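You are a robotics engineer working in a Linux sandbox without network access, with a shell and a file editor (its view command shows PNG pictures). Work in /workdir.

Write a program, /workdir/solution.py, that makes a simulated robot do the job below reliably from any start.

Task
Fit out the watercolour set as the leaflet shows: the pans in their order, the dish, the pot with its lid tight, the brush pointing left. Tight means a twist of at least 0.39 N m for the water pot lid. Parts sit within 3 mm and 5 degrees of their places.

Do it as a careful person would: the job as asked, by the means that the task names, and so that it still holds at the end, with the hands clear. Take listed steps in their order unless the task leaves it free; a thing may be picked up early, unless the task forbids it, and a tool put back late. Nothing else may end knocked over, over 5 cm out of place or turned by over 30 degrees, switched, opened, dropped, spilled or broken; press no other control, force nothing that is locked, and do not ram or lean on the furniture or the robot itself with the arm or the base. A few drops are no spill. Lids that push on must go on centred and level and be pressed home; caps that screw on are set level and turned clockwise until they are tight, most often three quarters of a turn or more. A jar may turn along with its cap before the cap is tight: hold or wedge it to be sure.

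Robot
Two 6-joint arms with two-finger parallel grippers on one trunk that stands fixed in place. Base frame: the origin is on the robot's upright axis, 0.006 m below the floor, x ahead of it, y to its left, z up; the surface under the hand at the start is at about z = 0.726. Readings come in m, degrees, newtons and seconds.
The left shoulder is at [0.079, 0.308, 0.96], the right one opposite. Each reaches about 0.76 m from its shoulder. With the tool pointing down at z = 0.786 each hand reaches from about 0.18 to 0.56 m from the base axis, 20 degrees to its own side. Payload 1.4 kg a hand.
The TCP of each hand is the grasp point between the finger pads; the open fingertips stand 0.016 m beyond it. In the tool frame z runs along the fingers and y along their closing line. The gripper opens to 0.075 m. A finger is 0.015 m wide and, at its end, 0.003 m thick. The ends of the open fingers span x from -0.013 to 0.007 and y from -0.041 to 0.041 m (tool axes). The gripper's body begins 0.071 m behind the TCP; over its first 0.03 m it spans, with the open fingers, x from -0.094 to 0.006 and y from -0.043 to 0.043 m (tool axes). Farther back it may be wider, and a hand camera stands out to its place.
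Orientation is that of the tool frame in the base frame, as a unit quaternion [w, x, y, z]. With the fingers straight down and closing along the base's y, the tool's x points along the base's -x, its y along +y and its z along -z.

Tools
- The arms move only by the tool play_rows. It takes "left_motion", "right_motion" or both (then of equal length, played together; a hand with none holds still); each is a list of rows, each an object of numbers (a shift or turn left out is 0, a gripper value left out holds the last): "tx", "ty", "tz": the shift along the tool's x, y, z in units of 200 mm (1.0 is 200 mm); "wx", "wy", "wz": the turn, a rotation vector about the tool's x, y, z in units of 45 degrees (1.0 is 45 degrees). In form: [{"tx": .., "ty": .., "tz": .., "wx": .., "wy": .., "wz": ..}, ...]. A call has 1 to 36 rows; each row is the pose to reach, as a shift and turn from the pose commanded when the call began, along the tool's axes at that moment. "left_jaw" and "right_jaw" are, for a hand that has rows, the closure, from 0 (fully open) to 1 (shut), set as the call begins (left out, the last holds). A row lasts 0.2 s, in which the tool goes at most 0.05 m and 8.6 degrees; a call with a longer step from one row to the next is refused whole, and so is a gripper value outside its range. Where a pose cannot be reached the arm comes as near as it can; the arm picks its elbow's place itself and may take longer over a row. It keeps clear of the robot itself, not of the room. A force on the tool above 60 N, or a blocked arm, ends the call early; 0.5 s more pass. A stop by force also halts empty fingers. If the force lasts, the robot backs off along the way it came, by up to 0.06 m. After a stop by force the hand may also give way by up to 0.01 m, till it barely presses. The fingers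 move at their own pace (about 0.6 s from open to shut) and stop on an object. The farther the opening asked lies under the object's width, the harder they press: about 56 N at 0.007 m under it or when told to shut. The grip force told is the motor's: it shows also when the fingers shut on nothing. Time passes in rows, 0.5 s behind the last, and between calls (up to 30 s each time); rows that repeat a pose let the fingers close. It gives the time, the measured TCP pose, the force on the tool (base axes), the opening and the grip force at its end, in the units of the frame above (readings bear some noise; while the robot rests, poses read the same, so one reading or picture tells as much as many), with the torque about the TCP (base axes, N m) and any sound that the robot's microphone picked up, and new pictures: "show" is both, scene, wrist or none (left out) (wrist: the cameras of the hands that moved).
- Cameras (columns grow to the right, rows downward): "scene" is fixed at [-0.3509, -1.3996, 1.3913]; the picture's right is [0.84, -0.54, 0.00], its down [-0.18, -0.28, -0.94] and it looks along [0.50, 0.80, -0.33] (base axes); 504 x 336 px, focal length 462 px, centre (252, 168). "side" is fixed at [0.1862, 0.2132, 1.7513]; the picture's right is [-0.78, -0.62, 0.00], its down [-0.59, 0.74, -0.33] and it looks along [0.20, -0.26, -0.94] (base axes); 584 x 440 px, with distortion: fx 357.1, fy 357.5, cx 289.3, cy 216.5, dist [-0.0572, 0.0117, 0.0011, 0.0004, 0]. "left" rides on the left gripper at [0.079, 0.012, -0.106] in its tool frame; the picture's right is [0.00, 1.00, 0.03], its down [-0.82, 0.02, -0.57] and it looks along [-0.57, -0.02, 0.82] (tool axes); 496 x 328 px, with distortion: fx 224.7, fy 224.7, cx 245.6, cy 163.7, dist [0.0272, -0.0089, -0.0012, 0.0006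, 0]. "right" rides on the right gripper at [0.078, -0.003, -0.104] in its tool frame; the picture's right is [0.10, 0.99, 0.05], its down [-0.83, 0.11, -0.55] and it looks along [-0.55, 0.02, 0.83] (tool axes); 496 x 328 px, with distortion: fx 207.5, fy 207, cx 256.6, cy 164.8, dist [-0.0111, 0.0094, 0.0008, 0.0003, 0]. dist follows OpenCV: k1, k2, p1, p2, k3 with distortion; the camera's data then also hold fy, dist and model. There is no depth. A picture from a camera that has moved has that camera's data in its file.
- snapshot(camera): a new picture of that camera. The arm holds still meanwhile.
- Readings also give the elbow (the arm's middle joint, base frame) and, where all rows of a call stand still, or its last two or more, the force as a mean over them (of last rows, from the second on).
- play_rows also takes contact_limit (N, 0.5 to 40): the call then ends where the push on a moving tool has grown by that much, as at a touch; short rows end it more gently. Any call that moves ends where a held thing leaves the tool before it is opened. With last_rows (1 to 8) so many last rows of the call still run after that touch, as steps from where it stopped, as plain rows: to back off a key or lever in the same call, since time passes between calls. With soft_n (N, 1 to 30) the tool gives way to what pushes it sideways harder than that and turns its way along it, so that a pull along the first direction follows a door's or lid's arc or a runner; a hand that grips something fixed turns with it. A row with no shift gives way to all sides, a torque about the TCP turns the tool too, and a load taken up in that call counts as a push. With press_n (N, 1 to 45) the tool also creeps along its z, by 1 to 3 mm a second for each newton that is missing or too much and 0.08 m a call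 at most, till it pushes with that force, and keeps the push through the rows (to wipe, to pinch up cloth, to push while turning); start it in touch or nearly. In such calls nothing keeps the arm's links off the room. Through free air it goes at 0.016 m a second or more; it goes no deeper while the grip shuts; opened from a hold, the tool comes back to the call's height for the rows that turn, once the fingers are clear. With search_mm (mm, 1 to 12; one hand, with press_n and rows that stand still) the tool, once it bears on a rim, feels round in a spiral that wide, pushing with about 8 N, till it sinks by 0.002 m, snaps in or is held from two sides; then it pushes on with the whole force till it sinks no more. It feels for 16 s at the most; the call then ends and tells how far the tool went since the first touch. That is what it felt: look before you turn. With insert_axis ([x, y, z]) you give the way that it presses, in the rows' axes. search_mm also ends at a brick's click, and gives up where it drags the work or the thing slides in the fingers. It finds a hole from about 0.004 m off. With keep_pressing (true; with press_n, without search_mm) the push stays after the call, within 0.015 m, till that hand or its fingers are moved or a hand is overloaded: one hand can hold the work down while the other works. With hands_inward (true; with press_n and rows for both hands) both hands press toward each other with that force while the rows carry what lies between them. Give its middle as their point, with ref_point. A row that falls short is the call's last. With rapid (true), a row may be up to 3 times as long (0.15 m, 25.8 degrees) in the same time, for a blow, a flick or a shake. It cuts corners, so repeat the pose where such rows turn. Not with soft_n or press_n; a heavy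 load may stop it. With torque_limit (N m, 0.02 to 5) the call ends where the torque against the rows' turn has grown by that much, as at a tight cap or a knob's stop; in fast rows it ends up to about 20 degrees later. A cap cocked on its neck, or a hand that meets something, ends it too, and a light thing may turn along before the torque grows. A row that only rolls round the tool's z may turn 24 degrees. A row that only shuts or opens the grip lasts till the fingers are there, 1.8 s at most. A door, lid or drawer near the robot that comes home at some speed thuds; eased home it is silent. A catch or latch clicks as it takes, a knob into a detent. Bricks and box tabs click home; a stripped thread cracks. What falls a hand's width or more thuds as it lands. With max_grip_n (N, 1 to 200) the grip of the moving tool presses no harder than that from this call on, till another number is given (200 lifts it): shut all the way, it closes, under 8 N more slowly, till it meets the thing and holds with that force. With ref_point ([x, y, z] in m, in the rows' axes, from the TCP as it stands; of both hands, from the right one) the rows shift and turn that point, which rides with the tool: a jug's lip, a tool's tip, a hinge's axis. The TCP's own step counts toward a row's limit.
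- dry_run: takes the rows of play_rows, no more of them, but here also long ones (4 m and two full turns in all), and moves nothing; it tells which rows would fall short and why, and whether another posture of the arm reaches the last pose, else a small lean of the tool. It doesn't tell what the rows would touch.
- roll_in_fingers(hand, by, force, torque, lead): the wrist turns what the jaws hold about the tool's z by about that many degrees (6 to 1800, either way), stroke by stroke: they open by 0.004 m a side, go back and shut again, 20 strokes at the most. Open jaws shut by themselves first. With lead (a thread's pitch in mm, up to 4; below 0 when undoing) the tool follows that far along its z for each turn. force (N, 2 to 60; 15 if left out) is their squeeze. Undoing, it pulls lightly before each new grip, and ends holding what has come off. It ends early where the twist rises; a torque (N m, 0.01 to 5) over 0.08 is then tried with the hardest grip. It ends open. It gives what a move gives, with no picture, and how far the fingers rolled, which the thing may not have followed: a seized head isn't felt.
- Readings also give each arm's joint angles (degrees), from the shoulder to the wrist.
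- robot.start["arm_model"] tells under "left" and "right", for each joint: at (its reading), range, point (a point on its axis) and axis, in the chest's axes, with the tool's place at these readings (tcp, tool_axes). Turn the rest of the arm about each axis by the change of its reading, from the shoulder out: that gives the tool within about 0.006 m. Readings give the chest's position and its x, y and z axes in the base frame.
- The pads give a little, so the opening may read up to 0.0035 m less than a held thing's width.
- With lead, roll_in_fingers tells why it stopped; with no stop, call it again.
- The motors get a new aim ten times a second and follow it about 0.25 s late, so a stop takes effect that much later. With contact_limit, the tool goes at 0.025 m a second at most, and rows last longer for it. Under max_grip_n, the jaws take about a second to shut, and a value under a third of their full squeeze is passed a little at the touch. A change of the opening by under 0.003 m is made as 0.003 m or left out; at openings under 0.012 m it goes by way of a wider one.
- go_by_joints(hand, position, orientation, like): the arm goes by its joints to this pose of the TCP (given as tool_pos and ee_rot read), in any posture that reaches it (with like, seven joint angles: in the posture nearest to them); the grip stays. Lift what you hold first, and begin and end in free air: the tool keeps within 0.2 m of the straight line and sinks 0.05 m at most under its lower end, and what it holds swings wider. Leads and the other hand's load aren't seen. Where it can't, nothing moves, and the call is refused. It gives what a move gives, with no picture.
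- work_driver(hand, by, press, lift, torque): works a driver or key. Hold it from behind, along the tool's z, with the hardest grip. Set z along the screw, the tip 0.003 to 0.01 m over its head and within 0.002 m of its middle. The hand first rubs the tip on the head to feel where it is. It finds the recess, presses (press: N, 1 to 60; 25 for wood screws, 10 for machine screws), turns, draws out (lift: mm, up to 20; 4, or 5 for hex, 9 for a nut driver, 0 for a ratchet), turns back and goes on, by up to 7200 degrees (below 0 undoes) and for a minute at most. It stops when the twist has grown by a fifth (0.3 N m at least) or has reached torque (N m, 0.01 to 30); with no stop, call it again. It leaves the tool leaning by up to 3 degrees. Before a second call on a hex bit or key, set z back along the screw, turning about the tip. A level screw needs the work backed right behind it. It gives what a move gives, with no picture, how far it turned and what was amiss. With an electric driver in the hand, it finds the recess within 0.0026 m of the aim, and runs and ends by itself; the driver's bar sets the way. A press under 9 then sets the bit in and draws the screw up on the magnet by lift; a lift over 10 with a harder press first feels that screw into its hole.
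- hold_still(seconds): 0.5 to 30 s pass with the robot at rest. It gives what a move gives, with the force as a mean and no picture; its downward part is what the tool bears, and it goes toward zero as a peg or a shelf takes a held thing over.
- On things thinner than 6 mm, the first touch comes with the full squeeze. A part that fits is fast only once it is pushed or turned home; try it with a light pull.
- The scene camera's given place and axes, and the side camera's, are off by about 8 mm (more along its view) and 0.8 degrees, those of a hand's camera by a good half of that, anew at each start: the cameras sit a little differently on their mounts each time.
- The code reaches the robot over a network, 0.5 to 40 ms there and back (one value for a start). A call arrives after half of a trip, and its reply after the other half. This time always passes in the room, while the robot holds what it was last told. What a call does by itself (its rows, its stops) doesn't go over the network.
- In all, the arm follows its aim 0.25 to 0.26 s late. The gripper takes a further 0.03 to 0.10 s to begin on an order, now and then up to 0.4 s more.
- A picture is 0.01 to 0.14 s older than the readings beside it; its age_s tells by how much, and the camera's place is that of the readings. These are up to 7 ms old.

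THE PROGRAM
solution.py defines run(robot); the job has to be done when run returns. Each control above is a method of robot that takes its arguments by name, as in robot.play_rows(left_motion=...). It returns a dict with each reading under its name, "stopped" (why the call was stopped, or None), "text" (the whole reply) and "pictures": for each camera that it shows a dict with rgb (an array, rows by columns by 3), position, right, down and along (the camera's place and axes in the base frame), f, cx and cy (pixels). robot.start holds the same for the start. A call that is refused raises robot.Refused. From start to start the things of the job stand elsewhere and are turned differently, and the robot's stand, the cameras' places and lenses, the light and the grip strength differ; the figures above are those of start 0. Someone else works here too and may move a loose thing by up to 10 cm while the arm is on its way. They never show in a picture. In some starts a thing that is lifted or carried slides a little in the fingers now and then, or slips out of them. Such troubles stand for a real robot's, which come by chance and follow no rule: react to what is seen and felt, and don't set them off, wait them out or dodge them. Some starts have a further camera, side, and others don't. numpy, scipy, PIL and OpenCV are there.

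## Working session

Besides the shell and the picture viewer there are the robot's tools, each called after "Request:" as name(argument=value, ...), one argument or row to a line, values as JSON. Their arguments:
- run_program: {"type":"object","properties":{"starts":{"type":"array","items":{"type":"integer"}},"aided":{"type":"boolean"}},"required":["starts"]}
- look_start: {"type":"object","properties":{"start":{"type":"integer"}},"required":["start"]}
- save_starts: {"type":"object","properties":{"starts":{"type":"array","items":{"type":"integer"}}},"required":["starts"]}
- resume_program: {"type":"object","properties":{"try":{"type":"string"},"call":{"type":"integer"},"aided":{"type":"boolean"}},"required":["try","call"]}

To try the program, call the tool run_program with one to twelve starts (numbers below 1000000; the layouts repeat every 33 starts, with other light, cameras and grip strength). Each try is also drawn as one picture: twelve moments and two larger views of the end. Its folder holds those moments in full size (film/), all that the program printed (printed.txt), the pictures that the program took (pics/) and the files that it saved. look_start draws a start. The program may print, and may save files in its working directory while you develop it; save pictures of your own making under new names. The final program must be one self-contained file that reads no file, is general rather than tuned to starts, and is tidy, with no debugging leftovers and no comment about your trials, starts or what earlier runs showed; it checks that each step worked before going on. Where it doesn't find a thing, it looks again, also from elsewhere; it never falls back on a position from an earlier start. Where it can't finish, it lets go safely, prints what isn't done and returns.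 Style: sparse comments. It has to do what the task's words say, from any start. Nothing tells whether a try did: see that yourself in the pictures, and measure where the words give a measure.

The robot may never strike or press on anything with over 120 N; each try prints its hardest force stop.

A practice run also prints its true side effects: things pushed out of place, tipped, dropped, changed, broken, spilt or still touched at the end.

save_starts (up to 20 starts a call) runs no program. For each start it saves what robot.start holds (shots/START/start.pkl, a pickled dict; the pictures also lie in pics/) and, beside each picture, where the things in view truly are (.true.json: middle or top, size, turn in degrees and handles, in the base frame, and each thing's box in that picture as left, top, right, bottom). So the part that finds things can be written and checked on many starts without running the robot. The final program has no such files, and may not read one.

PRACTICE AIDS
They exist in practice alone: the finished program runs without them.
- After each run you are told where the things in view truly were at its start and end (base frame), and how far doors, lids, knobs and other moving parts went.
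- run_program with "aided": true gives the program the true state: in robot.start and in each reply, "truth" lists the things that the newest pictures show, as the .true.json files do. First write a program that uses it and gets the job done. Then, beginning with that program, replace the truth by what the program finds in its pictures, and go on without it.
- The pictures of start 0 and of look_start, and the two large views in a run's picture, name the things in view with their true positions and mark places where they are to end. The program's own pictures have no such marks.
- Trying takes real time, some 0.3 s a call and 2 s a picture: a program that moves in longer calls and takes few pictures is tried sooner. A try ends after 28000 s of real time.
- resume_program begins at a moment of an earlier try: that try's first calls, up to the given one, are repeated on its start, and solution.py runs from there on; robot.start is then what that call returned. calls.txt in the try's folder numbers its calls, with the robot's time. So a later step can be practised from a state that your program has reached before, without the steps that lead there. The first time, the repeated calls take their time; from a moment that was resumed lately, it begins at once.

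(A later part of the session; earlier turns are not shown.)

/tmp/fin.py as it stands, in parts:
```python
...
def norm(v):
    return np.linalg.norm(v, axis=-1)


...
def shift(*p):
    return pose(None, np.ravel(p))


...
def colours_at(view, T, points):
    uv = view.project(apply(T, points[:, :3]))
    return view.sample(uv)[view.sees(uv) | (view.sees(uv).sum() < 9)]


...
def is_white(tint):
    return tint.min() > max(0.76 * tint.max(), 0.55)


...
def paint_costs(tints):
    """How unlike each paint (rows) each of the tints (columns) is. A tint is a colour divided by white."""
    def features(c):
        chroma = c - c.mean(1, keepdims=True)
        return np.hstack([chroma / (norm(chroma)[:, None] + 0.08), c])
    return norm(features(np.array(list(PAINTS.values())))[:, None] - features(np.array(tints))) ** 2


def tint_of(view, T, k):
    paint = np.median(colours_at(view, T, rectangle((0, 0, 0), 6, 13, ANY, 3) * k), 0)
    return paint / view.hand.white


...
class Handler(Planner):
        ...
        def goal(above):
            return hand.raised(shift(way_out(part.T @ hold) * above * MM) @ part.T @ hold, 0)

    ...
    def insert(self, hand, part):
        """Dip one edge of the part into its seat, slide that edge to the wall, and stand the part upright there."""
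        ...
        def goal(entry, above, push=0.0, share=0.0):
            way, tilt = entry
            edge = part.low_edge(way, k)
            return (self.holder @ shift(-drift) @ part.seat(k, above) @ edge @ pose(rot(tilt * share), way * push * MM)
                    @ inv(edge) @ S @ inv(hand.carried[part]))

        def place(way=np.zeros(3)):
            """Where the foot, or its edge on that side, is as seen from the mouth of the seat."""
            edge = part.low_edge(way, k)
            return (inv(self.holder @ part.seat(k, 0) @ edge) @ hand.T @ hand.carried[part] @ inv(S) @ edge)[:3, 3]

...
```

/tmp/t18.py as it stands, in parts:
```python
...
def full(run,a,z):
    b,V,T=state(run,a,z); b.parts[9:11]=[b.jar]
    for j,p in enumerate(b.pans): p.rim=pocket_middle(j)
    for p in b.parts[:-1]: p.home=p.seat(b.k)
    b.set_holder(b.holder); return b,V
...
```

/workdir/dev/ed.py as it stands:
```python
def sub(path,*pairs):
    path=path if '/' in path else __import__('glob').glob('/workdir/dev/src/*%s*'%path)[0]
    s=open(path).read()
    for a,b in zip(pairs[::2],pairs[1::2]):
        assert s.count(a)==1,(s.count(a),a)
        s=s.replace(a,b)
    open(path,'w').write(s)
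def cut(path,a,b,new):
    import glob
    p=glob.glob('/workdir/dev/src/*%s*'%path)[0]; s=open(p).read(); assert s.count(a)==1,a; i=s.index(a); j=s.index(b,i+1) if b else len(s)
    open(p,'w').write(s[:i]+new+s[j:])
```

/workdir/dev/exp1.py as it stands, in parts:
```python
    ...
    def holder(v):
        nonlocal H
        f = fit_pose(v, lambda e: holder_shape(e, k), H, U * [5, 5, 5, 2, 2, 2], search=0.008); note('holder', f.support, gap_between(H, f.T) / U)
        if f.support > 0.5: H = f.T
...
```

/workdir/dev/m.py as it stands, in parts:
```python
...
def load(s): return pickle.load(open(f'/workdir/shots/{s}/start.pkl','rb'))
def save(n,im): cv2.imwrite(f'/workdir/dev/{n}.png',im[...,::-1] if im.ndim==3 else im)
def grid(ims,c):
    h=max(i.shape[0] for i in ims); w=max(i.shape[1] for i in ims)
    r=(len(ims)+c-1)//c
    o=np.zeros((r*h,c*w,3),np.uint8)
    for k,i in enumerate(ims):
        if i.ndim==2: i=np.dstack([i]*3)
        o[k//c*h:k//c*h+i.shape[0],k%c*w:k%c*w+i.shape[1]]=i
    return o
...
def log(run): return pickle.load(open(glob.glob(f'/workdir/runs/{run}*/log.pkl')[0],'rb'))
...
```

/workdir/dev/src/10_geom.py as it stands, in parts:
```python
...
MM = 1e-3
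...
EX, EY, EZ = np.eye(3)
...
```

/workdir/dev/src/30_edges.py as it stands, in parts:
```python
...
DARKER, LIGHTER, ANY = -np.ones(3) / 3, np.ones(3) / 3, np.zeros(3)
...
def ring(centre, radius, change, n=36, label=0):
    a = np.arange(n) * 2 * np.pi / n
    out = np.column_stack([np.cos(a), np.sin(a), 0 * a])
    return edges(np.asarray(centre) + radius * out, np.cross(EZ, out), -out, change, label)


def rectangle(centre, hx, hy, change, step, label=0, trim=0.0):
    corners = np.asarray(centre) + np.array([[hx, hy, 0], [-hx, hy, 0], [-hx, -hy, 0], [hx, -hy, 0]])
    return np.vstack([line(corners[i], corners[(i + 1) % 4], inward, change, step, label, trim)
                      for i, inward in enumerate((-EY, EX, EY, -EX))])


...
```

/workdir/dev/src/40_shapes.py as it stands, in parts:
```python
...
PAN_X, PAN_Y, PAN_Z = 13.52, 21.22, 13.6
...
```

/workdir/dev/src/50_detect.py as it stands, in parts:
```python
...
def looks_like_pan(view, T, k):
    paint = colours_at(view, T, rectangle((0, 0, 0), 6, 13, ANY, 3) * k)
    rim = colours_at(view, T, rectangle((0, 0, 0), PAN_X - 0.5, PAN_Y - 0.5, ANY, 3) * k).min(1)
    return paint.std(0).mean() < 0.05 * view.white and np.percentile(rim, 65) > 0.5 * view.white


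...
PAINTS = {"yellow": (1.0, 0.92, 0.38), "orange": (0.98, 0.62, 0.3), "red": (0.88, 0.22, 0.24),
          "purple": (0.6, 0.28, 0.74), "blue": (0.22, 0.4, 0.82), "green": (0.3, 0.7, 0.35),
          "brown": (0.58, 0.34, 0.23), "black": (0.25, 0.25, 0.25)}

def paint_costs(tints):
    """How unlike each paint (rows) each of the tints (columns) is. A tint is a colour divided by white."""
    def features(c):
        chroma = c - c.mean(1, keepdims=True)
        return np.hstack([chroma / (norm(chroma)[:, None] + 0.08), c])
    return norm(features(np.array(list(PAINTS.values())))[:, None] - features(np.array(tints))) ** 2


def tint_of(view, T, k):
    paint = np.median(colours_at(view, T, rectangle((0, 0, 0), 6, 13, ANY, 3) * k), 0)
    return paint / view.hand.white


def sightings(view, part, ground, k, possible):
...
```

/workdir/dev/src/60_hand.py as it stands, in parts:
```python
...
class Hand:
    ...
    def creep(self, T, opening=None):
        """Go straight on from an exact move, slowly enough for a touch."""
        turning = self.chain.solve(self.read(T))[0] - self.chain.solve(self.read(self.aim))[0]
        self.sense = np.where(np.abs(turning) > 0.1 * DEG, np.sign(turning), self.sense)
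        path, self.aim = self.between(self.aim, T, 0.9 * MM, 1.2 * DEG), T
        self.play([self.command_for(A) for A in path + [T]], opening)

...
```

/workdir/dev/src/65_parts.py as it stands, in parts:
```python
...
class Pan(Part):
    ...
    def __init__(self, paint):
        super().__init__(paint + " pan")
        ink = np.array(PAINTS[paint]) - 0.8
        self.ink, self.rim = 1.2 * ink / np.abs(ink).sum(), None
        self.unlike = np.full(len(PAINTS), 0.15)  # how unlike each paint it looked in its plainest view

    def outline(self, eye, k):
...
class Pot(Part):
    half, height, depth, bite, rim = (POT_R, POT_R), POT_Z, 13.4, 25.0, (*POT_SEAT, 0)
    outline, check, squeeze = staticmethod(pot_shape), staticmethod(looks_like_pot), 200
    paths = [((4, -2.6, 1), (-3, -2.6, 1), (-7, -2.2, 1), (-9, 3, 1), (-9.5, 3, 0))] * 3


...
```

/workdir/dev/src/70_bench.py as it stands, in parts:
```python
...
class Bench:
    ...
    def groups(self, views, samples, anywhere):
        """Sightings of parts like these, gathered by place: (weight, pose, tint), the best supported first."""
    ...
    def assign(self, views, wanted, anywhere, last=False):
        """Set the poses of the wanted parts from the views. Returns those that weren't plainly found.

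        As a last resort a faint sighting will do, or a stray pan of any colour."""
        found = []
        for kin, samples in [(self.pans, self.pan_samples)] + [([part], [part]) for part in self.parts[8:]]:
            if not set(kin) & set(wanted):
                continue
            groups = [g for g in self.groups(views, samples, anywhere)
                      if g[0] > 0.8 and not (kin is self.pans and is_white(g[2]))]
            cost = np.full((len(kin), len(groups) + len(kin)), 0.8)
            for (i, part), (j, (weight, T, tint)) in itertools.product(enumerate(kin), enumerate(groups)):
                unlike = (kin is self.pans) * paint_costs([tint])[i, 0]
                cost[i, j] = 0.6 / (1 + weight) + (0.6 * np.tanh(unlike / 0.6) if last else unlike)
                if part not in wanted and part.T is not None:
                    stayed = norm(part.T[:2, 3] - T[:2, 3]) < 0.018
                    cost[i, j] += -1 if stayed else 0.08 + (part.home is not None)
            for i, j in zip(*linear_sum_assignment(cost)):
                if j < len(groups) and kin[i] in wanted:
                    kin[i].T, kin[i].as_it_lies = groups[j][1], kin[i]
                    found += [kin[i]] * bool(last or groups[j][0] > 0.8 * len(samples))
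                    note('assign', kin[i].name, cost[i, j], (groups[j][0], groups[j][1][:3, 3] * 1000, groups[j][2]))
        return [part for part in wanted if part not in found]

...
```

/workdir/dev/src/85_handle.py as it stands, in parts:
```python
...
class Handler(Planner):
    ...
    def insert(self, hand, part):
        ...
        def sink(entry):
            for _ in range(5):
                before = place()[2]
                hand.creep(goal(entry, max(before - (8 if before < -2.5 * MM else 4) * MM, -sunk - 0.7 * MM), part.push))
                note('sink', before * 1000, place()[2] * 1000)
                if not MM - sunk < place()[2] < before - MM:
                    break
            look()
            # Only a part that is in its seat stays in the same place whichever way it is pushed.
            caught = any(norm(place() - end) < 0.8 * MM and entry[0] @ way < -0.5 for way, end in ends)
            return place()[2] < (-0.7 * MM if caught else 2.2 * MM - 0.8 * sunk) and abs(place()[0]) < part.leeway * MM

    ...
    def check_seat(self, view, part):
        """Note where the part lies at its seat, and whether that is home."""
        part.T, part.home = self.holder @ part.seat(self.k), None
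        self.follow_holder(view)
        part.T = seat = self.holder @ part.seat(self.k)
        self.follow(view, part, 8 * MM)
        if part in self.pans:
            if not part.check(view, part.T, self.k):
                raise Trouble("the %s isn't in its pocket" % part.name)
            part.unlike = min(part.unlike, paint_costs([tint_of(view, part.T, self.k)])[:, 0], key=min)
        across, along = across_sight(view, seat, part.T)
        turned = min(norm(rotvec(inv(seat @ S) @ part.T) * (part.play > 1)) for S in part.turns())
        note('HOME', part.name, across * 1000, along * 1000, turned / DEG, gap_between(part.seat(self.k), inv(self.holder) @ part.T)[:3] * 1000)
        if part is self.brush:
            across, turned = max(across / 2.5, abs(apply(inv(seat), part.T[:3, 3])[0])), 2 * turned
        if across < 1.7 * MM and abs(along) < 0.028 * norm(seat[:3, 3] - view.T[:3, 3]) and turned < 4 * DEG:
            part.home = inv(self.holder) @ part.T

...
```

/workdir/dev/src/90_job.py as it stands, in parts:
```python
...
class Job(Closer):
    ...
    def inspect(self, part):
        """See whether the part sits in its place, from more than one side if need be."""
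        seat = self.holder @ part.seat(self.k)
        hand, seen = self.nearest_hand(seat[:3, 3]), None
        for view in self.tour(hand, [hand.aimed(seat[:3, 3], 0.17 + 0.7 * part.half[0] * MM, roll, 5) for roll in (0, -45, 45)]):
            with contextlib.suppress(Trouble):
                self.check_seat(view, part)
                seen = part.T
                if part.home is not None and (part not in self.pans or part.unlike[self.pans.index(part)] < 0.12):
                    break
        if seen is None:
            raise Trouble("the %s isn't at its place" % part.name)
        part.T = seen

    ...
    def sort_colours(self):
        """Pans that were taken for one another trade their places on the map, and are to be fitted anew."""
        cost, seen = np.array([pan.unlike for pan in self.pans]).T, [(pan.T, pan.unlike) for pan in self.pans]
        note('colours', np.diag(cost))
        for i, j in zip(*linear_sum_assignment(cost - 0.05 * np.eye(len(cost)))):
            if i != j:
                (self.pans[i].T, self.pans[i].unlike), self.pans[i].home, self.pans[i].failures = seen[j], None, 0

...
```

View /workdir/dev/a.png

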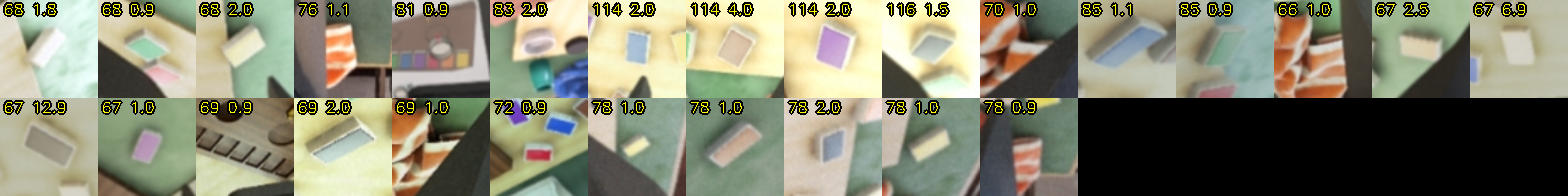

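```bash
cd /workdir/dev; cat > /tmp/e3.py <<'EOF'
import sys; sys.path.insert(0,'/workdir/dev')
from ed import *
sub('50_','''    paint = colours_at(view, T, rectangle((0, 0, 0), 6, 13, ANY, 3) * k)
    rim = colours_at(view, T, rectangle((0, 0, 0), PAN_X - 0.5, PAN_Y - 0.5, ANY, 3) * k).min(1)
    return paint.std(0).mean() < 0.05 * view.white and np.percentile(rim, 65) > 0.5 * view.white
''','''    """Even paint in a light rim; or, with a shadow's edge across it, strong paint in a plainly white rim."""
    paint = colours_at(view, T, rectangle((0, 0, 0), 6, 13, ANY, 3) * k) / view.white
    rim = colours_at(view, T, rectangle((0, 0, 0), PAN_X - 0.5, PAN_Y - 0.5, ANY, 3) * k).min(1) / view.white
    dim, bright = np.percentile(rim, (25, 65))
    if paint.std(0).mean() < 0.05:
        return bright > 0.5
    smooth, strong = np.median(np.abs(np.diff(paint, axis=0)).mean(1)) < 0.025, np.median(np.ptp(paint, axis=1)) > 0.17
    return smooth and bright > 0.65 and dim > max(0.4, np.median(paint.min(1)) + (0.06 if strong else 0.35))
''')
sub('50_','''def paint_costs(tints):
    """How unlike each paint (rows) each of the tints (columns) is. A tint is a colour divided by white."""
    def features(c):
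        chroma = c - c.mean(1, keepdims=True)
        return np.hstack([chroma / (norm(chroma)[:, None] + 0.08), c])
    return norm(features(np.array(list(PAINTS.values())))[:, None] - features(np.array(tints))) ** 2
''','''def paint_costs(tints):
    """How unlike each paint (rows), in any light and glare, each tint (columns) is. A tint is a colour divided by white."""
    def features(c):
        chroma = c - c.mean(1, keepdims=True)
        return np.hstack([chroma / (norm(chroma)[:, None] + 0.14), c])

    def cost(light, glare):
        looks = 1.2 * np.sqrt(1 - np.exp(-light * radiance - glare))
        return 2 * norm(features(looks)[:, None] - seen) ** 2 + 0.2 * np.log(light) ** 2 + 0.3 * glare

    radiance, seen = -np.log(1 - (np.array(list(PAINTS.values())) / 1.2) ** 2), features(np.array(tints))
    return np.min([cost(light, glare) for light in (0.5, 1, 2) for glare in (0, 0.04, 0.1, 0.2, 0.35, 0.6, 0.9)], 0)
''')
sub('70_','''            groups = [g for g in self.groups(views, samples, anywhere)
                      if g[0] > 0.8 and not (kin is self.pans and is_white(g[2]))]
''','''            groups = [g for g in self.groups(views, samples, anywhere) if g[0] > 0.8]
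''','''                    cost[i, j] += -1 if stayed else 0.08 + (part.home is not None)
''','''                    cost[i, j] += -1 if stayed else 0.08 + (part.home is not None)
                elif kin is self.pans and is_white(tint):  # paint in glare, unless the pan may have fallen on its face
                    cost[i, j] += weight < 3 or part.taken_from is not None or part.failures > 2
''')
sub('65_','''        self.ink, self.rim = 1.2 * ink / np.abs(ink).sum(), None
        self.unlike = np.full(len(PAINTS), 0.15)  # how unlike each paint it looked in its plainest view
''','''        self.ink, self.rim, self.tints = 1.2 * ink / np.abs(ink).sum(), None, []

    def unlike(self):
        """How unlike each paint it has looked in its pocket."""
        return paint_costs(self.tints).mean(1) if self.tints else np.zeros(len(PAINTS))
''')
sub('85_','''            part.unlike = min(part.unlike, paint_costs([tint_of(view, part.T, self.k)])[:, 0], key=min)
''','''            part.tints.append(tint_of(view, part.T, self.k))
''')
sub('90_','part.unlike[self.pans.index(part)] < 0.12):','part.unlike().argmin() == self.pans.index(part)):',
'''np.array([pan.unlike for pan in self.pans]).T, [(pan.T, pan.unlike) for pan in self.pans]''','''np.array([pan.unlike() for pan in self.pans]).T, [(pan.T, pan.tints) for pan in self.pans]''',
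'''(self.pans[i].T, self.pans[i].unlike), self''','''(self.pans[i].T, self.pans[i].tints), self''')
sub('65_','''    paths = [((4, -2.6, 1), (-3, -2.6, 1), (-7, -2.2, 1), (-9, 3, 1), (-9.5, 3, 0))] * 3''',
'''    paths = [((4, -2.6, 1), (-3, -2.6, 1), (-7, -2.2, 1), (-9, push, 1), (-9.5, push, 0)) for push in (3.5, 5.2, 5.5)]''')
sub('85_','''            before = place()[2]
            for aside in ring((0, 0, 0), 3 * MM, ANY, 6)[:, :3]:
                if place()[2] > before - 1.8 * MM:
                    hand.creep(shift(aside) @ goal(''','''            before, way = place()[2], self.holder[:3, :3] @ entry[0] * 4 * MM
            for aside in (-way, np.cross(EZ, way), np.cross(way, EZ), way):
                if place()[2] > before - 1.8 * MM:
                    hand.creep(shift(aside) @ goal(''')
EOF
python3 /tmp/e3.py; grep -n "unlike" src/*.py | cut -c1-150
cat > /tmp/t45.py <<'EOF'
import sys,os; sys.path.insert(0,'/workdir/dev')
from m import *
D={os.path.basename(f)[5:-4].replace('_start','_'):pickle.load(open(f,'rb')) for f in sorted(glob.glob('/tmp/sv/col_*.pkl'))}
N=list(PAINTS)
def margin(C):
    m=[(C[i,j]+C[j,i]-C[i,i]-C[j,j],N[i][:3]+'/'+N[j][:3]) for i in range(8) for j in range(i)]
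    return '%5.2f %s%s'%(*min(m),'' if (linear_sum_assignment(C)[1]==np.arange(8)).all() else ' WRONG')
ims=[]
for run,(close,far,txt) in D.items():
    homes={int(i) for i in re.findall(r'#(\d+) HOME \w+ pan',txt)}
    A=[];B=[];E=[]
    for n in N:
        nn=dict(orange='yellow',brown='orange',black='brown',yellow='black').get(n,n) if run=='33_67' else n
        ts=[np.median(p,0)/W for i,h,name,p,rim,w,W,el,gap,ok in close if name==nn and ok and i in homes and (run!='33_67' or i<230)]
        A.append(paint_costs(ts).mean(1)); E.append(paint_costs(ts).min(1))
        tt=sorted(ts,key=min); B.append(paint_costs(tt[:len(tt)//2+1]).mean(1))
    print(run.ljust(6),'mean',margin(np.array(A).T),'| deep',margin(np.array(B).T),'| min',margin(np.array(E).T),(np.array(A).argmin(1)!=np.arange(8)).sum())
    for i,s,sup,least,p,rim,w,uv,T,im in far:
        p=p/w; dim,bright=np.percentile(rim.min(1)/w,(25,65))
        if p.std(0).mean()>=.05 and np.median(np.abs(np.diff(p, axis=0)).mean(1)) < 0.025 and bright>.65 and np.median(np.ptp(p, axis=1))<=.17 and dim>max(.4,np.median(p.min(1))+.35): ims.append(im)
print(len(ims)); ims and save('a',grid(ims[:20],20))
EOF
python3 /tmp/t45.py
```

```text
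src/50_detect.py:160:    """How unlike each paint (rows), in any light and glare, each tint (columns) is. A tint is a colour divided by white."""
src/65_parts.py:89:    def unlike(self):
src/65_parts.py:90:        """How unlike each paint it has looked in its pocket."""
src/70_bench.py:250:                unlike = (kin is self.pans) * paint_costs([tint])[i, 0]
src/70_bench.py:251:                cost[i, j] = 0.6 / (1 + weight) + (0.6 * np.tanh(unlike / 0.6) if last else unlike)
src/90_job.py:23:                if part.home is not None and (part not in self.pans or part.unlike().argmin() == self.pans.index(part)):
src/90_job.py:135:        cost, seen = np.array([pan.unlike() for pan in self.pans]).T, [(pan.T, pan.tints) for pan in self.pans]
31_68  mean  0.58 ora/yel | deep  0.58 ora/yel | min  0.47 bro/ora 0
31_74  mean  0.57 bro/ora | deep  0.57 bro/ora | min  0.53 bro/ora 0
31_76  mean  0.45 bro/ora | deep  0.45 bro/ora | min  0.44 bro/ora 0
31_80  mean  0.29 bro/ora | deep  0.29 bro/ora | min  0.32 bro/ora 0
31_81  mean  0.41 bro/ora | deep  0.41 bro/ora | min  0.35 bro/ora 0
31_83  mean  0.49 bro/ora | deep  0.47 bro/ora | min  0.43 bro/ora 0
32_109 mean  0.65 ora/yel | deep  0.65 ora/yel | min  0.59 bro/ora 0
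32_114 mean  0.54 bro/ora | deep  0.54 bro/ora | min  0.53 bro/ora 0
32_116 mean  0.40 bro/ora | deep  0.40 bro/ora | min  0.35 bro/ora 0
32_70  mean  0.47 bro/red | deep  0.47 bro/red | min  0.47 bro/ora 0
32_84  mean  0.58 bro/ora | deep  0.58 bro/ora | min  0.54 bro/ora 0
32_85  mean  0.52 bro/red | deep  0.52 bro/red | min  0.50 bro/red 0
33_66  mean  0.51 bro/ora | deep  0.51 bro/ora | min  0.51 bro/ora 0
33_67  mean  0.51 ora/yel | deep  0.54 bro/ora | min  0.41 bro/ora 0
33_69  mean  0.43 bro/ora | deep  0.43 bro/ora | min  0.43 bro/ora 0
33_72  mean  0.70 bro/ora | deep  0.70 bro/ora | min  0.55 bro/ora 0
33_75  mean  0.20 bro/ora | deep  0.18 bro/ora | min  0.18 bro/ora 2
33_78  mean  0.45 bro/ora | deep  0.45 bro/ora | min  0.41 bro/ora 0
33_82  mean  0.61 bro/ora | deep  0.61 bro/ora | min  0.56 bro/ora 0
2
```

```bash
cd /workdir/dev; ls; cat mk.sh; wc -l src/*; cat exp10.py | head -80
```

```text
a.png
arm.pkl
at.py
b.png
base0.py
c.png
cal.py
calib.pkl
dbg.py
deta.pkl
detb.pkl
ed.py
er.py
errmodel.py
exp1.py
exp10.py
exp11.py
exp12.py
exp13.py
exp14.py
exp2.py
exp3.py
exp4.py
exp5.py
exp6.py
exp7.py
exp8.py
exp9.py
final.py
fingerfit.py
head.txt
hf.py
hf2.py
holderfit.py
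hs.py
hv.py
lint.py
m.py
mk.sh
ms.py
n.sh
old_shapes.txt
pans.pkl
rp.py
rs.py
sf.py
shapecal.py
show.py
sm.py
src
sv.py
t.py
t2.py
t3.py
t_kin.py
tb.py
tb2.py
tdet.py
tg.py
tp.py
tplan.py
tr.py
tr.sh
tr2.sh
tt.py
tw.py
tws.py
x1.py
cd /workdir/dev; for f in src/*.py $1 dbg.py; do cat $f; echo; echo; done > ../solution.py; python3 -c "import ast;ast.parse(open('../solution.py').read())"
   172 src/10_geom.py
    61 src/20_kin.py
   164 src/30_edges.py
   201 src/40_shapes.py
   209 src/50_detect.py
   265 src/60_hand.py
   310 src/65_parts.py
   300 src/70_bench.py
    86 src/80_plan.py
   330 src/85_handle.py
   138 src/88_lid.py
   162 src/90_job.py
  2398 total
```

```bash
cd /workdir/dev; cat dbg.py | head -60; echo ----; cat exp10.py | head; echo ----; cat src/65_parts.py
```

```text
# ---- development only
import pickle as _pickle, time as _time, traceback as _tb
np.set_printoptions(precision=2, suppress=True, linewidth=200)
_LOG, _TXT = [], []
U = np.array([MM] * 3 + [DEG] * 3)
def note(*a):
    _TXT.append('#%d ' % (len(_LOG) - 1) + ' '.join(' '.join(('%.3g' % x if isinstance(x, float) else str(x)).split()) for x in a))
_look = Hand.look
def _look2(self):
    v = _look(self)
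    v.rec = dict(png=cv2.imencode('.png', v.rgb)[1], hand=self.name, reading=v.reading, gap=v.gap, T=v.T, tool=v.tool, fits=[],
                 reply={k: x for k, x in self.reply.items() if k not in ('pictures', 'text')}, cmd=self.command)
    _LOG.append(v.rec)
    return v
Hand.look = _look2
_fit = fit_pose
def fit_pose(view, shape, T, *a, **k):
    f = _fit(view, shape, T, *a, **k)
    if hasattr(view, 'rec'):
        uv, _, seen = drawn(view, shape(apply(inv(f.T), view.T[:3, 3])), f.T)
        view.rec['fits'].append((uv[seen].astype(np.float32), f.support, f.T, T))
    return f
_follow = Handler.follow
def _follow2(self, view, part, *a, **k):
    f = dict(name=part.name, prior=part.T, holder=self.holder, board=self.board, args=(a, k), T=part.T)
    view.rec.setdefault('follow', []).append(f); view.rec['k'] = self.k
    out = _follow(self, view, part, *a, **k); f['T'] = part.T
    return out
Handler.follow = _follow2
class _Spy:
    def __init__(s, r): s._r = r; s.n = 0; s.truth = []
    def __getattr__(s, n):
        a = getattr(s._r, n)
        if n in ('start', 'Refused'): return a
        def call(**k):
            r = a(**k); s.n += 1
            if r.get('truth'): s.truth = r['truth']
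            extra = [l for l in r['text'].split('\n') if not l.startswith(('left_', 'right_', 'time', 'chest', 'taken', 'left joints', 'right joints', 'truth', 'stops so far', 'stopped in'))]
            if r['stopped'] or extra: note('CALL', s.n, n, r['stopped'], ' | '.join(extra)[:400])
            return r
        return call
_run = run
def run(robot):
    t = _time.time()
    try: _run(_Spy(robot))
    except Exception: note(_tb.format_exc()); print(_tb.format_exc()[-600:])
    note('real time', _time.time() - t, 'cpu', _time.process_time())
    _pickle.dump([dict(robot.start)] + _LOG, open('log.pkl', 'wb'))
    open('notes.txt', 'w').write('\n'.join(_TXT) + '\n')
def st(tag, hand):
    pass
    T = {t['name']: t for t in getattr(hand.robot, 'truth', [])}; r = hand.reply; o = 'left' if hand.name == 'right' else 'right'
    g = lambda n: (T[n]['centre'], T[n]['yaw'], T[n]['tilt']) if n in T else (0, 0, 0)
    p, l = g('water pot'), g('water pot lid')
    note('ST', tag, 'Mz', float(np.dot(r[hand.name + '_ft_torque'], (hand.reading @ list(hand.carried.values())[0])[:3, 2])), 'F', r[hand.name + '_contact_force'], r[o + '_contact_force'], r[o + '_ft_torque'][2], 'lag', gap_between(hand.command, hand.reading)[5] / DEG, 'pot', p[1:], 'rel', (l[1] - p[1]) % 360, 'call', hand.robot.n)
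----
----
# ---------------------------------------------------------------- parts

TIP = np.array([0.5, 0, 10.15]) * MM  # the middle of the fingertip, which reaches TIP_R beyond it
TIP_R = 5.85 * MM


def grip_pose(depth, pitch, yaw=0.0, along=0.0):
    """The tool in a part's frame, its tips reaching this deep and leaning about the closing line."""
    corner = TIP_R * (np.cos(pitch) + abs(np.sin(pitch)) + 1) / 2
    return shift(along, 0, corner - depth) @ turn(EZ * yaw) @ turn(-EY * pitch) @ pose(DOWN) @ shift(-TIP)


class Grip:
    def __init__(self, T, width, cost, spare=7 * MM, neat=True):
        self.T, self.width, self.cost, self.opening, self.neat = T, width, cost, width + 2 * spare, neat


class Part:
    """A round part. Its frame lies in the middle of its top; sizes are in mm at scale 1.

    rim is where its foot meets the mouth of its seat, in the holder's frame; from there it sinks by depth.
    Each of paths leads the low edge of its tilted foot in: height over the rim, push past its place, share of the tilt."""
    period, tries, plain, vague, tip, squeeze, push, leeway = 0.0, 6, 0.55, 0, 11.0, 40, 1.5, 6
    give, play = 6, np.array([12, 12, 0.03])  # how freely a fit may shift it along its axes, and turn it about them
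    swings = (0,)  # how it may come to hang from the fingers on the way

    def __init__(self, name):
        self.name, self.T, self.home, self.taken_from = name, None, None, None
        self.failures, self.last_hold, self.failed_holds = 0, None, []
        self.upright, self.as_it_lies, self.falls = self, self, []

    def shape(self, eye, k):
        return self.outline(eye, k)

    def shapes(self):
        return [self.shape]

    def guesses(self, view, T, k):
        return [T]

    def turns(self):
        """The turns that leave the part looking the same."""
        return [turn(EZ * a * DEG) for a in range(0, 360, 15)]

    def entries(self, sight):
        """Ways to slide it into its seat, each with the tilt that goes with it. The camera is least sure along its sight."""
        return [(way, np.cross(EZ, way) * self.tip * DEG) for way in np.outer((1, -1), unit(sight * [1, 1, 0]))]

    def low_edge(self, way, k):
        return shift((np.sign(self.tip) * way * (*self.half, 0) - self.height * EZ) * k)

    def clamped(self, T):
        """Its pose in the tool's frame, once the jaws have centred and squared it."""
        return pose(swing(T[:3, 2], T[:3, 2] * [1, 0, 1]) @ T[:3, :3], T[:3, 3] * [1, 0, 1])

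    def grips(self, k):
        return [Grip(grip_pose(self.bite * MM, pitch * DEG), 2 * self.half[1] * k, ((pitch - 8) / 30) ** 2)
                for pitch in (-30, -20, -10, 0, 10, 20, 28, 35, 42, 48)]

    def box(self, T, k):
        return T @ shift(0, 0, -self.height / 2 * k), np.r_[self.half, self.height / 2] * k, not self.period

    def points(self, k):
        T, half, is_round = self.box(np.eye(4), k)
        rim = ring((0, 0, 0), half[0], ANY, 12) if is_round else rectangle((0, 0, 0), *half[:2], ANY, 7 * MM, 0, -3 * MM)
        return apply(T, np.vstack([rim[:, :3] + side * half[2] * EZ for side in (-1, 1)]))

    def sunk(self, k):
        """How deep in its seat the part is let go, with the fingertips clear of the holder."""
        return min(self.depth * k, self.height * k - (self.bite + 2) * MM)

    def seat(self, k, above=None):
        """The part's pose in the holder's frame: seated, or with its foot this high above the rim."""
        return shift(np.add(self.rim, (0, 0, self.height)) * k + EZ * (-self.depth * k if above is None else above))


class Pan(Part):
    half, height, depth, bite = (PAN_X, PAN_Y), PAN_Z, 6.0, 6.3
    period, tries, plain, play = np.pi, 24, 0.75, np.array([12, 12, 8])
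    paths = [((4, -2.2, 1), (-2.9, -2.2, 1), (-4.2, 3, 1), (-5.5, 5.5, 0.5), (-6.5, 8, 0.45), (-6, 6, 0))] * 2
    paths.append(((4, -2.2, 0.6), (-4.5, -2.2, 0.6), (-5.5, 4, 0.6), (-6.5, 7, 0.5), (-6, 5, 0)))
    check = staticmethod(looks_like_pan)

    def __init__(self, paint):
        super().__init__(paint + " pan")
        ink = np.array(PAINTS[paint]) - 0.8
        self.ink, self.rim, self.tints = 1.2 * ink / np.abs(ink).sum(), None, []

    def unlike(self):
        """How unlike each paint it has looked in its pocket."""
        return paint_costs(self.tints).mean(1) if self.tints else np.zeros(len(PAINTS))

    def outline(self, eye, k):
        return paint_shape(eye, k, self.ink)

    def shape(self, eye, k):
        return pan_shape(eye, k, self.ink)

    def shapes(self):
        return [self.shape, functools.partial(backlit_pan_shape, ink=self.ink)]

    def turns(self):
        return [np.eye(4), turn(EZ * np.pi)]

    def entries(self, sight):
        return [(np.array([x, y, 0]), np.array([-7 * y, 11 * x, 0]) * DEG) for x, y in itertools.product((-1, 1), repeat=2)]

    def clamped(self, T):
        across = T[:3, np.abs(T[1, :2]).argmax()]
        return pose(swing(across, across * EY) @ T[:3, :3], T[:3, 3] * [1, 0, 1])

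    def grips(self, k):
        """By the ends or by the sides; a far pan also nearer to one edge, or askew so that the jaws square it."""
        grips = []
        for yaw, half, near, cost in ((0, PAN_Y, 5, 0), (90, PAN_X, 12, 0.5)):
            ways = [(pitch, 0, 0) for pitch in (-34, -30, -20, -10, 0, 10, 20, 28, 35, 42)]
            ways += itertools.product((-39, -36, -32, -26), (-near, -near - 4), [0])
            ways += itertools.product((30, 34, 38, 41, 44, 47, 50), [near], (0, -18, 18))
            for pitch, along, askew in ways:
                T = turn(EZ * yaw * DEG) @ grip_pose(self.bite * MM, pitch * DEG, askew * DEG, -along * MM)
                grips.append(Grip(T, 2 * half * k, ((pitch - 8) / 30) ** 2 + cost + 0.6 * abs(along) / near + 2 * bool(askew),
                                  (5 + 6 * bool(askew)) * MM, not along))
        return grips


class PalePan(Pan):
    """Glare can make the paint as light as the rim. Then only the outer outline shows."""

    def outline(self, eye, k):
        return pan_top_shape(k)


class Dish(Part):
    half, height, depth, bite, rim = (DISH_R, DISH_R), DISH_Z, 5.5, 9.0, (*DISH_SEAT, 0)
    outline, shape, check = staticmethod(dish_shape), staticmethod(shaded_dish_shape), staticmethod(looks_like_dish)
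    paths = [((4, -2.6, 0.6), (-4.5, -2.6, 0.6), (-5.5, 4, 0.55), (-6.3, 8.5, 0.3), (-6, 6.5, 0))] * 2
    paths.append(((4, -2.4, 1), (-2.6, -2.4, 1), (-4.2, 3.5, 1), (-5.5, 5.5, 0.4), (-6.3, 7, 0.3), (-6, 5.5, 0)))


class Pot(Part):
    half, height, depth, bite, rim = (POT_R, POT_R), POT_Z, 13.4, 25.0, (*POT_SEAT, 0)
    outline, check, squeeze = staticmethod(pot_shape), staticmethod(looks_like_pot), 200
    paths = [((4, -2.6, 1), (-3, -2.6, 1), (-7, -2.2, 1), (-9, push, 1), (-9.5, push, 0)) for push in (3.5, 5.2, 5.5)]


class Lid(Part):
    half, height, depth, bite, rim = (LID_R, LID_R), LID_Z, 5.8, 9.0, (*POT_SEAT, POT_Z - Pot.depth)
    outline, check, tip, squeeze, push = staticmethod(lid_shape), staticmethod(looks_like_lid), -10, 200, 0.5
    paths = [((4, -3, 1), (-2.9, -3, 1), (-4, 2.8, 1), (-4.3, 2.5, 0))] * 3

    def shape(self, eye, k):
        return glossy_lid_shape(eye, k)

    def sunk(self, k):
        return self.depth * k


class Jar(Part):
    """The pot with its lid screwed on."""
    half, height, depth, bite, rim, squeeze = Lid.half, JAR_Z, Pot.depth, Lid.bite, Pot.rim, Lid.squeeze
    outline, check, paths = staticmethod(jar_shape), staticmethod(looks_like_lid), Pot.paths

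    def shape(self, eye, k):
        return jar_shape(eye, k, glossy_lid_shape)


class Brush(Part):
    """Its frame lies in its middle."""
    half, height, depth, bite, rim = (96.4, BRUSH_R), BRUSH_R, 6.0, 7.0, (21.0, CRADLE_Y, CRADLE_Z)
    period, leeway, paths = 2 * np.pi, 1.3, [((4, 0, 0), (-3, 0, 0))] * 3
    give, play, swings = np.array([6, 6, 1]), np.array([0.03, 6, 8]), (-35, 0, 35)
    outline, check = staticmethod(brush_shape), staticmethod(looks_like_brush)

    def sunk(self, k):
        return self.depth * k

    def guesses(self, view, T, k):
        """Either way round, about the middle of the red stretch."""
        xs = np.arange(-100, 160, 2.0)
        red = np.tanh(redness(view.sample(view.project(apply(T, np.outer(xs, EX) * k)))))
        middle = xs[np.convolve(red, np.ones(65), "same").argmax()]
        return [T @ shift(middle * k, 0, 0) @ turn(EZ * a) @ shift(-31 * k, 0, 0) for a in (0, np.pi)]

    def turns(self):
        return [turn(EX * a * DEG) for a in range(-48, 49, 8)]

    def entries(self, sight):
        return [(np.zeros(3), np.zeros(3))]

    def clamped(self, T):
        x = unit(T[:3, 0] * [1, 0, 1])
        y = -np.sign(x[0]) * EY
        return pose(np.column_stack([x, y, np.cross(x, y)]), T[:3, 3] * [1, 0, 1])

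    def grips(self, k):
        """The camera looks down on the ferrule or on the end of the handle. Off its rests it allows only a short bite."""
        ways = itertools.product(((0, 0), (np.pi, 28 * k)), (-15, 0, 10, 20, 30, 38), (0, 3))
        return [Grip(shift(x, 0, 0) @ grip_pose((self.bite - less) * MM, pitch * DEG, yaw), 2 * BRUSH_R * k,
                     ((pitch - 8) / 30) ** 2 + 0.4 * less + 0.2 * bool(x)) for (yaw, x), pitch, less in ways]

    def box(self, T, k):
        return T, np.r_[self.half, BRUSH_R] * k, False


class Fallen(Part):
    """A part that has fallen over. Its frame lies in its middle; a quarter turn that brings x up makes it the righted one."""
    period, vague, grasp, clamped = 2 * np.pi, 14, (5, 0, 5), Pan.clamped
    give, play = np.array([6, 6, 0.5]), np.array([0.03, 0.03, 8])

    def __init__(self, righted, size, leans=(-40, 54), yaw=0.0):
        super().__init__("fallen " + righted.upright.name)
        self.righted, self.upright, self.leans, self.yaw = righted, righted.upright, leans, yaw
        self.half, self.height, self.bite, self.squeeze = size[:2], size[2], size[2] + 5, righted.squeeze
        self.upright.falls.append(self)

    def quarter(self, k):
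        return shift(self.half[0] * k * EX * (self.righted is self.upright)) @ turn(EY * np.pi / 2) @ turn(EZ * self.yaw)

    def shape(self, eye, k):
        model = self.outline(eye, k)
        model[:, 9:12] = ANY
        return model

    def shapes(self):
        return [self.outline, self.shape]

    def guesses(self, view, T, k):
        return [T, T @ turn(EZ * np.pi)]

    def turns(self):
        return [np.eye(4)]

    def grips(self, k):
        """Leaning toward the side that is to come up, or from above to lay it elsewhere."""
        ways = [(np.pi * (pitch > 0), pitch) for pitch in self.leans] + list(itertools.product((0, np.pi), (-20, 0, 20, 35)))
        return [Grip(shift(np.array(self.grasp) * k) @ turn(EZ * yaw) @ turn(-EY * pitch * DEG) @ pose(DOWN) @ shift(-TIP),
                     2 * self.half[1] * k, 3 * (pitch > 40), neat=pitch in self.leans) for yaw, pitch in ways]

    def box(self, T, k):
        return T, np.r_[self.half, self.height] * k, False


class FallenPan(Fallen):
    """On a side or an end, with the paint toward +x."""
    plain, tries = 0.7, 8

    def outline(self, eye, k):
        model = hull(np.array(list(itertools.product((-k, k), repeat=3))) * (*self.half, self.height), eye, WHITER)
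        model[model[:, 2] < -0.5 * self.height * k, 9:12] = ANY
        return model

    def face(self, view, T, k, normal):
        spots = np.array(list(itertools.product((-0.5, 0, 0.5), repeat=3))) * (1 - np.abs(normal)) + normal
        return colours_at(view, T, spots * (*self.half, self.height) * k) / view.hand.white

    def white_on_top(self, view, T, k):
        top = self.face(view, T, k, EZ)
        return is_white(np.median(top, 0)) and top.std(0).mean() < 0.045

    def check(self, view, T, k):
        toward = unit(apply(inv(T), view.T[:3, 3]))[0]
        top, side = (np.median(self.face(view, T, k, normal), 0) + 0.01 for normal in (EZ, np.sign(toward) * EX))
        painted = np.min(side / top) < max(0.42, 0.8 * np.max(side / top))
        return self.white_on_top(view, T, k) and painted == (toward > 0)


class UpturnedPan(FallenPan):
    period, turns, guesses, check = np.pi, Pan.turns, Part.guesses, FallenPan.white_on_top


class FallenPot(Fallen):
    """On its side, with its top toward +x."""
    grasp = (3, 0, -1)

    def __init__(self, righted, profile):
        super().__init__(righted, (righted.height / 2, POT_R, POT_R), (-40, 50, 54))
        self.profile = profile

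    def outline(self, eye, k):
        rings = [ring((0, 0, self.half[0] - depth), radius, ANY, 48)[:, 2::-1] for depth, radius in self.profile]
        model = hull(np.vstack(rings), eye / k, TEALER)
        depth = self.half[0] - model[:, 0]
        model[:, 1:3] = unit(model[:, 1:3]) * np.interp(depth, *self.profile.T)[:, None]
        model[(depth < LID_Z) & (self.profile is WHOLE_JAR), 9:13] = 0, 0, 0, 1
        return scaled(model, k)

    def check(self, view, T, k):
        return is_teal(*np.median(colours_at(view, T, ring((-4, 0, 0), 12, ANY, 24) * k), 0))


class UpturnedPot(Fallen):
    period, grasp, turns, guesses, clamped, check = 0.0, (0, 0, 6), Part.turns, Part.guesses, Part.clamped, FallenPot.check

    def outline(self, eye, k):
        body = silhouette(FOOT_PROFILE, eye / k - self.height * EZ, TEALER, 0, 72)
        return scaled(body[body[:, 2] > -29], k, self.height * k * EZ)


def distances(points, box):
    """How far the points lie from a box or an upright cylinder; below 0 inside it."""
    T, half, is_round = box
    P = np.abs(apply(inv(T), points))
    if is_round:
        P[..., 0], P[..., 1] = norm(P[..., :2]), 0
    P -= half
    return norm(np.maximum(P, 0)) + np.minimum(P.max(-1), 0)


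def clearance(points, boxes, margin=0.0):
    return min((np.min(distances(points, box) - margin) for box in boxes), default=np.inf)
```

```bash
cd /workdir; ls; ls runs 2>/dev/null | tail -12; ls -d */ | head; cat dev/src/90_job.py
```

```text
dev
pics
runs
shots
solution.py
start0
032_start114
032_start116
032_start70
032_start84
032_start85
033_start66
033_start67
033_start69
033_start72
033_start75
033_start78
033_start82
dev/
pics/
runs/
shots/
start0/
# ---------------------------------------------------------------- the job

PATIENCE = 8  # mishaps with one part before it is given up


class Job(Closer):
    def find_holder_again(self):
        near = self.nearest_hand(self.holder[:3, 3])
        for (distance, roll), hand in itertools.product(((0.26, 0), (0.33, -40), (0.33, 40)), (near, near.partner)):
            for view in self.tour(hand, [hand.aimed(self.holder[:3, 3], distance, roll)]):
                if (fit := self.spot_holder(view)) is not None:
                    return self.set_holder(fit.T)
        raise Trouble("the holder wasn't found again")

    def inspect(self, part):
        """See whether the part sits in its place, from more than one side if need be."""
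        seat = self.holder @ part.seat(self.k)
        hand, seen = self.nearest_hand(seat[:3, 3]), None
        for view in self.tour(hand, [hand.aimed(seat[:3, 3], 0.17 + 0.7 * part.half[0] * MM, roll, 5) for roll in (0, -45, 45)]):
            with contextlib.suppress(Trouble):
                self.check_seat(view, part)
                seen = part.T
                if part.home is not None and (part not in self.pans or part.unlike().argmin() == self.pans.index(part)):
                    break
        if seen is None:
            raise Trouble("the %s isn't at its place" % part.name)
        part.T = seen

    def back_off(self, hand):
        """Lift the hand out of the work, with what it still holds."""
        hand.play([hand.command] * 7)
        for part, hold in hand.carried.items():
            part.T = part.upright.T = hand.T @ hold
        if hand.gap < 6 * MM:
            hand.carried.clear()
        if not hand.carried:
            hand.set_jaw(hand.gap + 7 * MM)
        if hand.T[2, 3] < self.table + 0.11:
            hand.step(EZ * 0.035, 4 * MM)

    def recover(self, part):
        """After a mishap: get clear, and see anew where the holder and the part are."""
        for hand in self.hands:
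            self.back_off(hand)
        at_seat = part.T is not None and norm(gap_between(part.T, self.target(part))[:2]) < 0.015
        self.find_holder_again()
        if hand := self.holding(held := part.as_it_lies):
            return self.watch(hand, held, 12 * MM) if part.failures % 2 else self.stand(hand, held)
        if at_seat:
            with contextlib.suppress(Trouble):
                return self.inspect(part)
        self.search([part])

    def in_the_way(self, part):
        """Another part that lies on this one's seat."""
        middle = part.box(self.target(part), self.k)[0][:3, 3]
        points = np.vstack([middle, middle + 0.8 * (apply(self.target(part), part.points(self.k)) - middle)])
        loose = (other for other in self.parts if other is not part and other.home is None and other.T is not None)
        return next((other for other in loose if clearance(points, [other.box(other.T, self.k)]) < 0), None)

    def advance(self, part):
        """Bring the part one stage nearer to being fitted."""
        loose, spot = part is self.jar and not self.tight, None
        for hand in self.hands:
            for other in set(hand.carried) - {part}:
                self.stand(hand, other)
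        if part.T is None:
            self.search([part])
        if part.as_it_lies is not part:
            return self.turn_up(part.as_it_lies)
        if loose and part.home is not None:
            self.screw_down()
        elif not self.holding(part):
            spot = self.take(part)
        if loose and self.snug:
            self.tighten(self.holding(part))
        if spot is None and not self.in_the_way(part):
            self.put(self.holding(part), part)
        else:
            self.stand(self.holding(part), part, spot)

    def undone(self):
        if self.lid in self.parts and self.lid.home is not None:
            self.parts[9:11], self.jar.T, self.jar.home = [self.jar], self.lid.T, self.lid.home
        return [part for part in self.parts if part.home is None or part is self.jar and not self.tight]

    def next_part(self):
        """What a hand holds, or else the first part that is still to do. A pan that gives trouble waits for the other pans."""
        todo = [part for part in self.undone()
                if part.failures < PATIENCE and (part is not self.lid or self.pot.home is not None)]
        first = min(todo, key=lambda part: part.failures // 3 if part in self.pans else np.inf, default=None)
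        before = [part for part in todo if self.holding(part)] + [part for part in todo if part is self.in_the_way(first)]
        return next(iter(before), first)

    def give_up(self, part):
        if hand := self.holding(part):
            for spot in (None, part.taken_from):
                with contextlib.suppress(Trouble):
                    return self.stand(hand, part, spot)
            self.let_go(hand, part)

    def work(self):
        upset = None
        for _ in range(120):
            part = upset if upset in self.parts else self.next_part()
            if part is None:
                break
            try:
                self.recover(part) if upset else self.advance(part)
                upset = None
            except Trouble as trouble:
                note('TROUBLE', trouble)
                part.failures += 1
                part.as_it_lies.failed_holds.append(part.as_it_lies.last_hold)
                upset = part if part.failures <= PATIENCE else None
            if part.failures >= PATIENCE and not upset:
                self.give_up(part.as_it_lies)

    def survey(self):
        views = self.calibrate()
        self.read_leaflet(views)
        with contextlib.suppress(Trouble):
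            self.search(self.parts, views)

    def review(self):
        self.find_holder_again()
        for part in self.parts:
            if part.home is not None:
                with contextlib.suppress(Trouble):
                    self.inspect(part)
        self.sort_colours()

    def sort_colours(self):
        """Pans that were taken for one another trade their places on the map, and are to be fitted anew."""
        cost, seen = np.array([pan.unlike() for pan in self.pans]).T, [(pan.T, pan.tints) for pan in self.pans]
        note('colours', np.diag(cost))
        for i, j in zip(*linear_sum_assignment(cost - 0.05 * np.eye(len(cost)))):
            if i != j:
                (self.pans[i].T, self.pans[i].tints), self.pans[i].home, self.pans[i].failures = seen[j], None, 0

    def withdraw(self, hand):
        for part in list(hand.carried):
            self.give_up(part)
        self.park(hand)


def run(robot):
    job = Job(robot)
    try:
        job.survey()
        for _ in range(3):
            if job.next_part() is not None:
                job.work()
                note('REVIEW')
                job.review()
    except (Trouble, robot.Refused) as trouble:
        print("Stopped early:", trouble)
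    for hand in job.hands:
        with contextlib.suppress(Trouble, robot.Refused):
            job.withdraw(hand)
    undone = [part.name + " (lid not tight)" * (part is job.jar and not job.tight) for part in job.undone()]
    print("Not done: " + ", ".join(undone) if undone else "The set is fitted out.")
```

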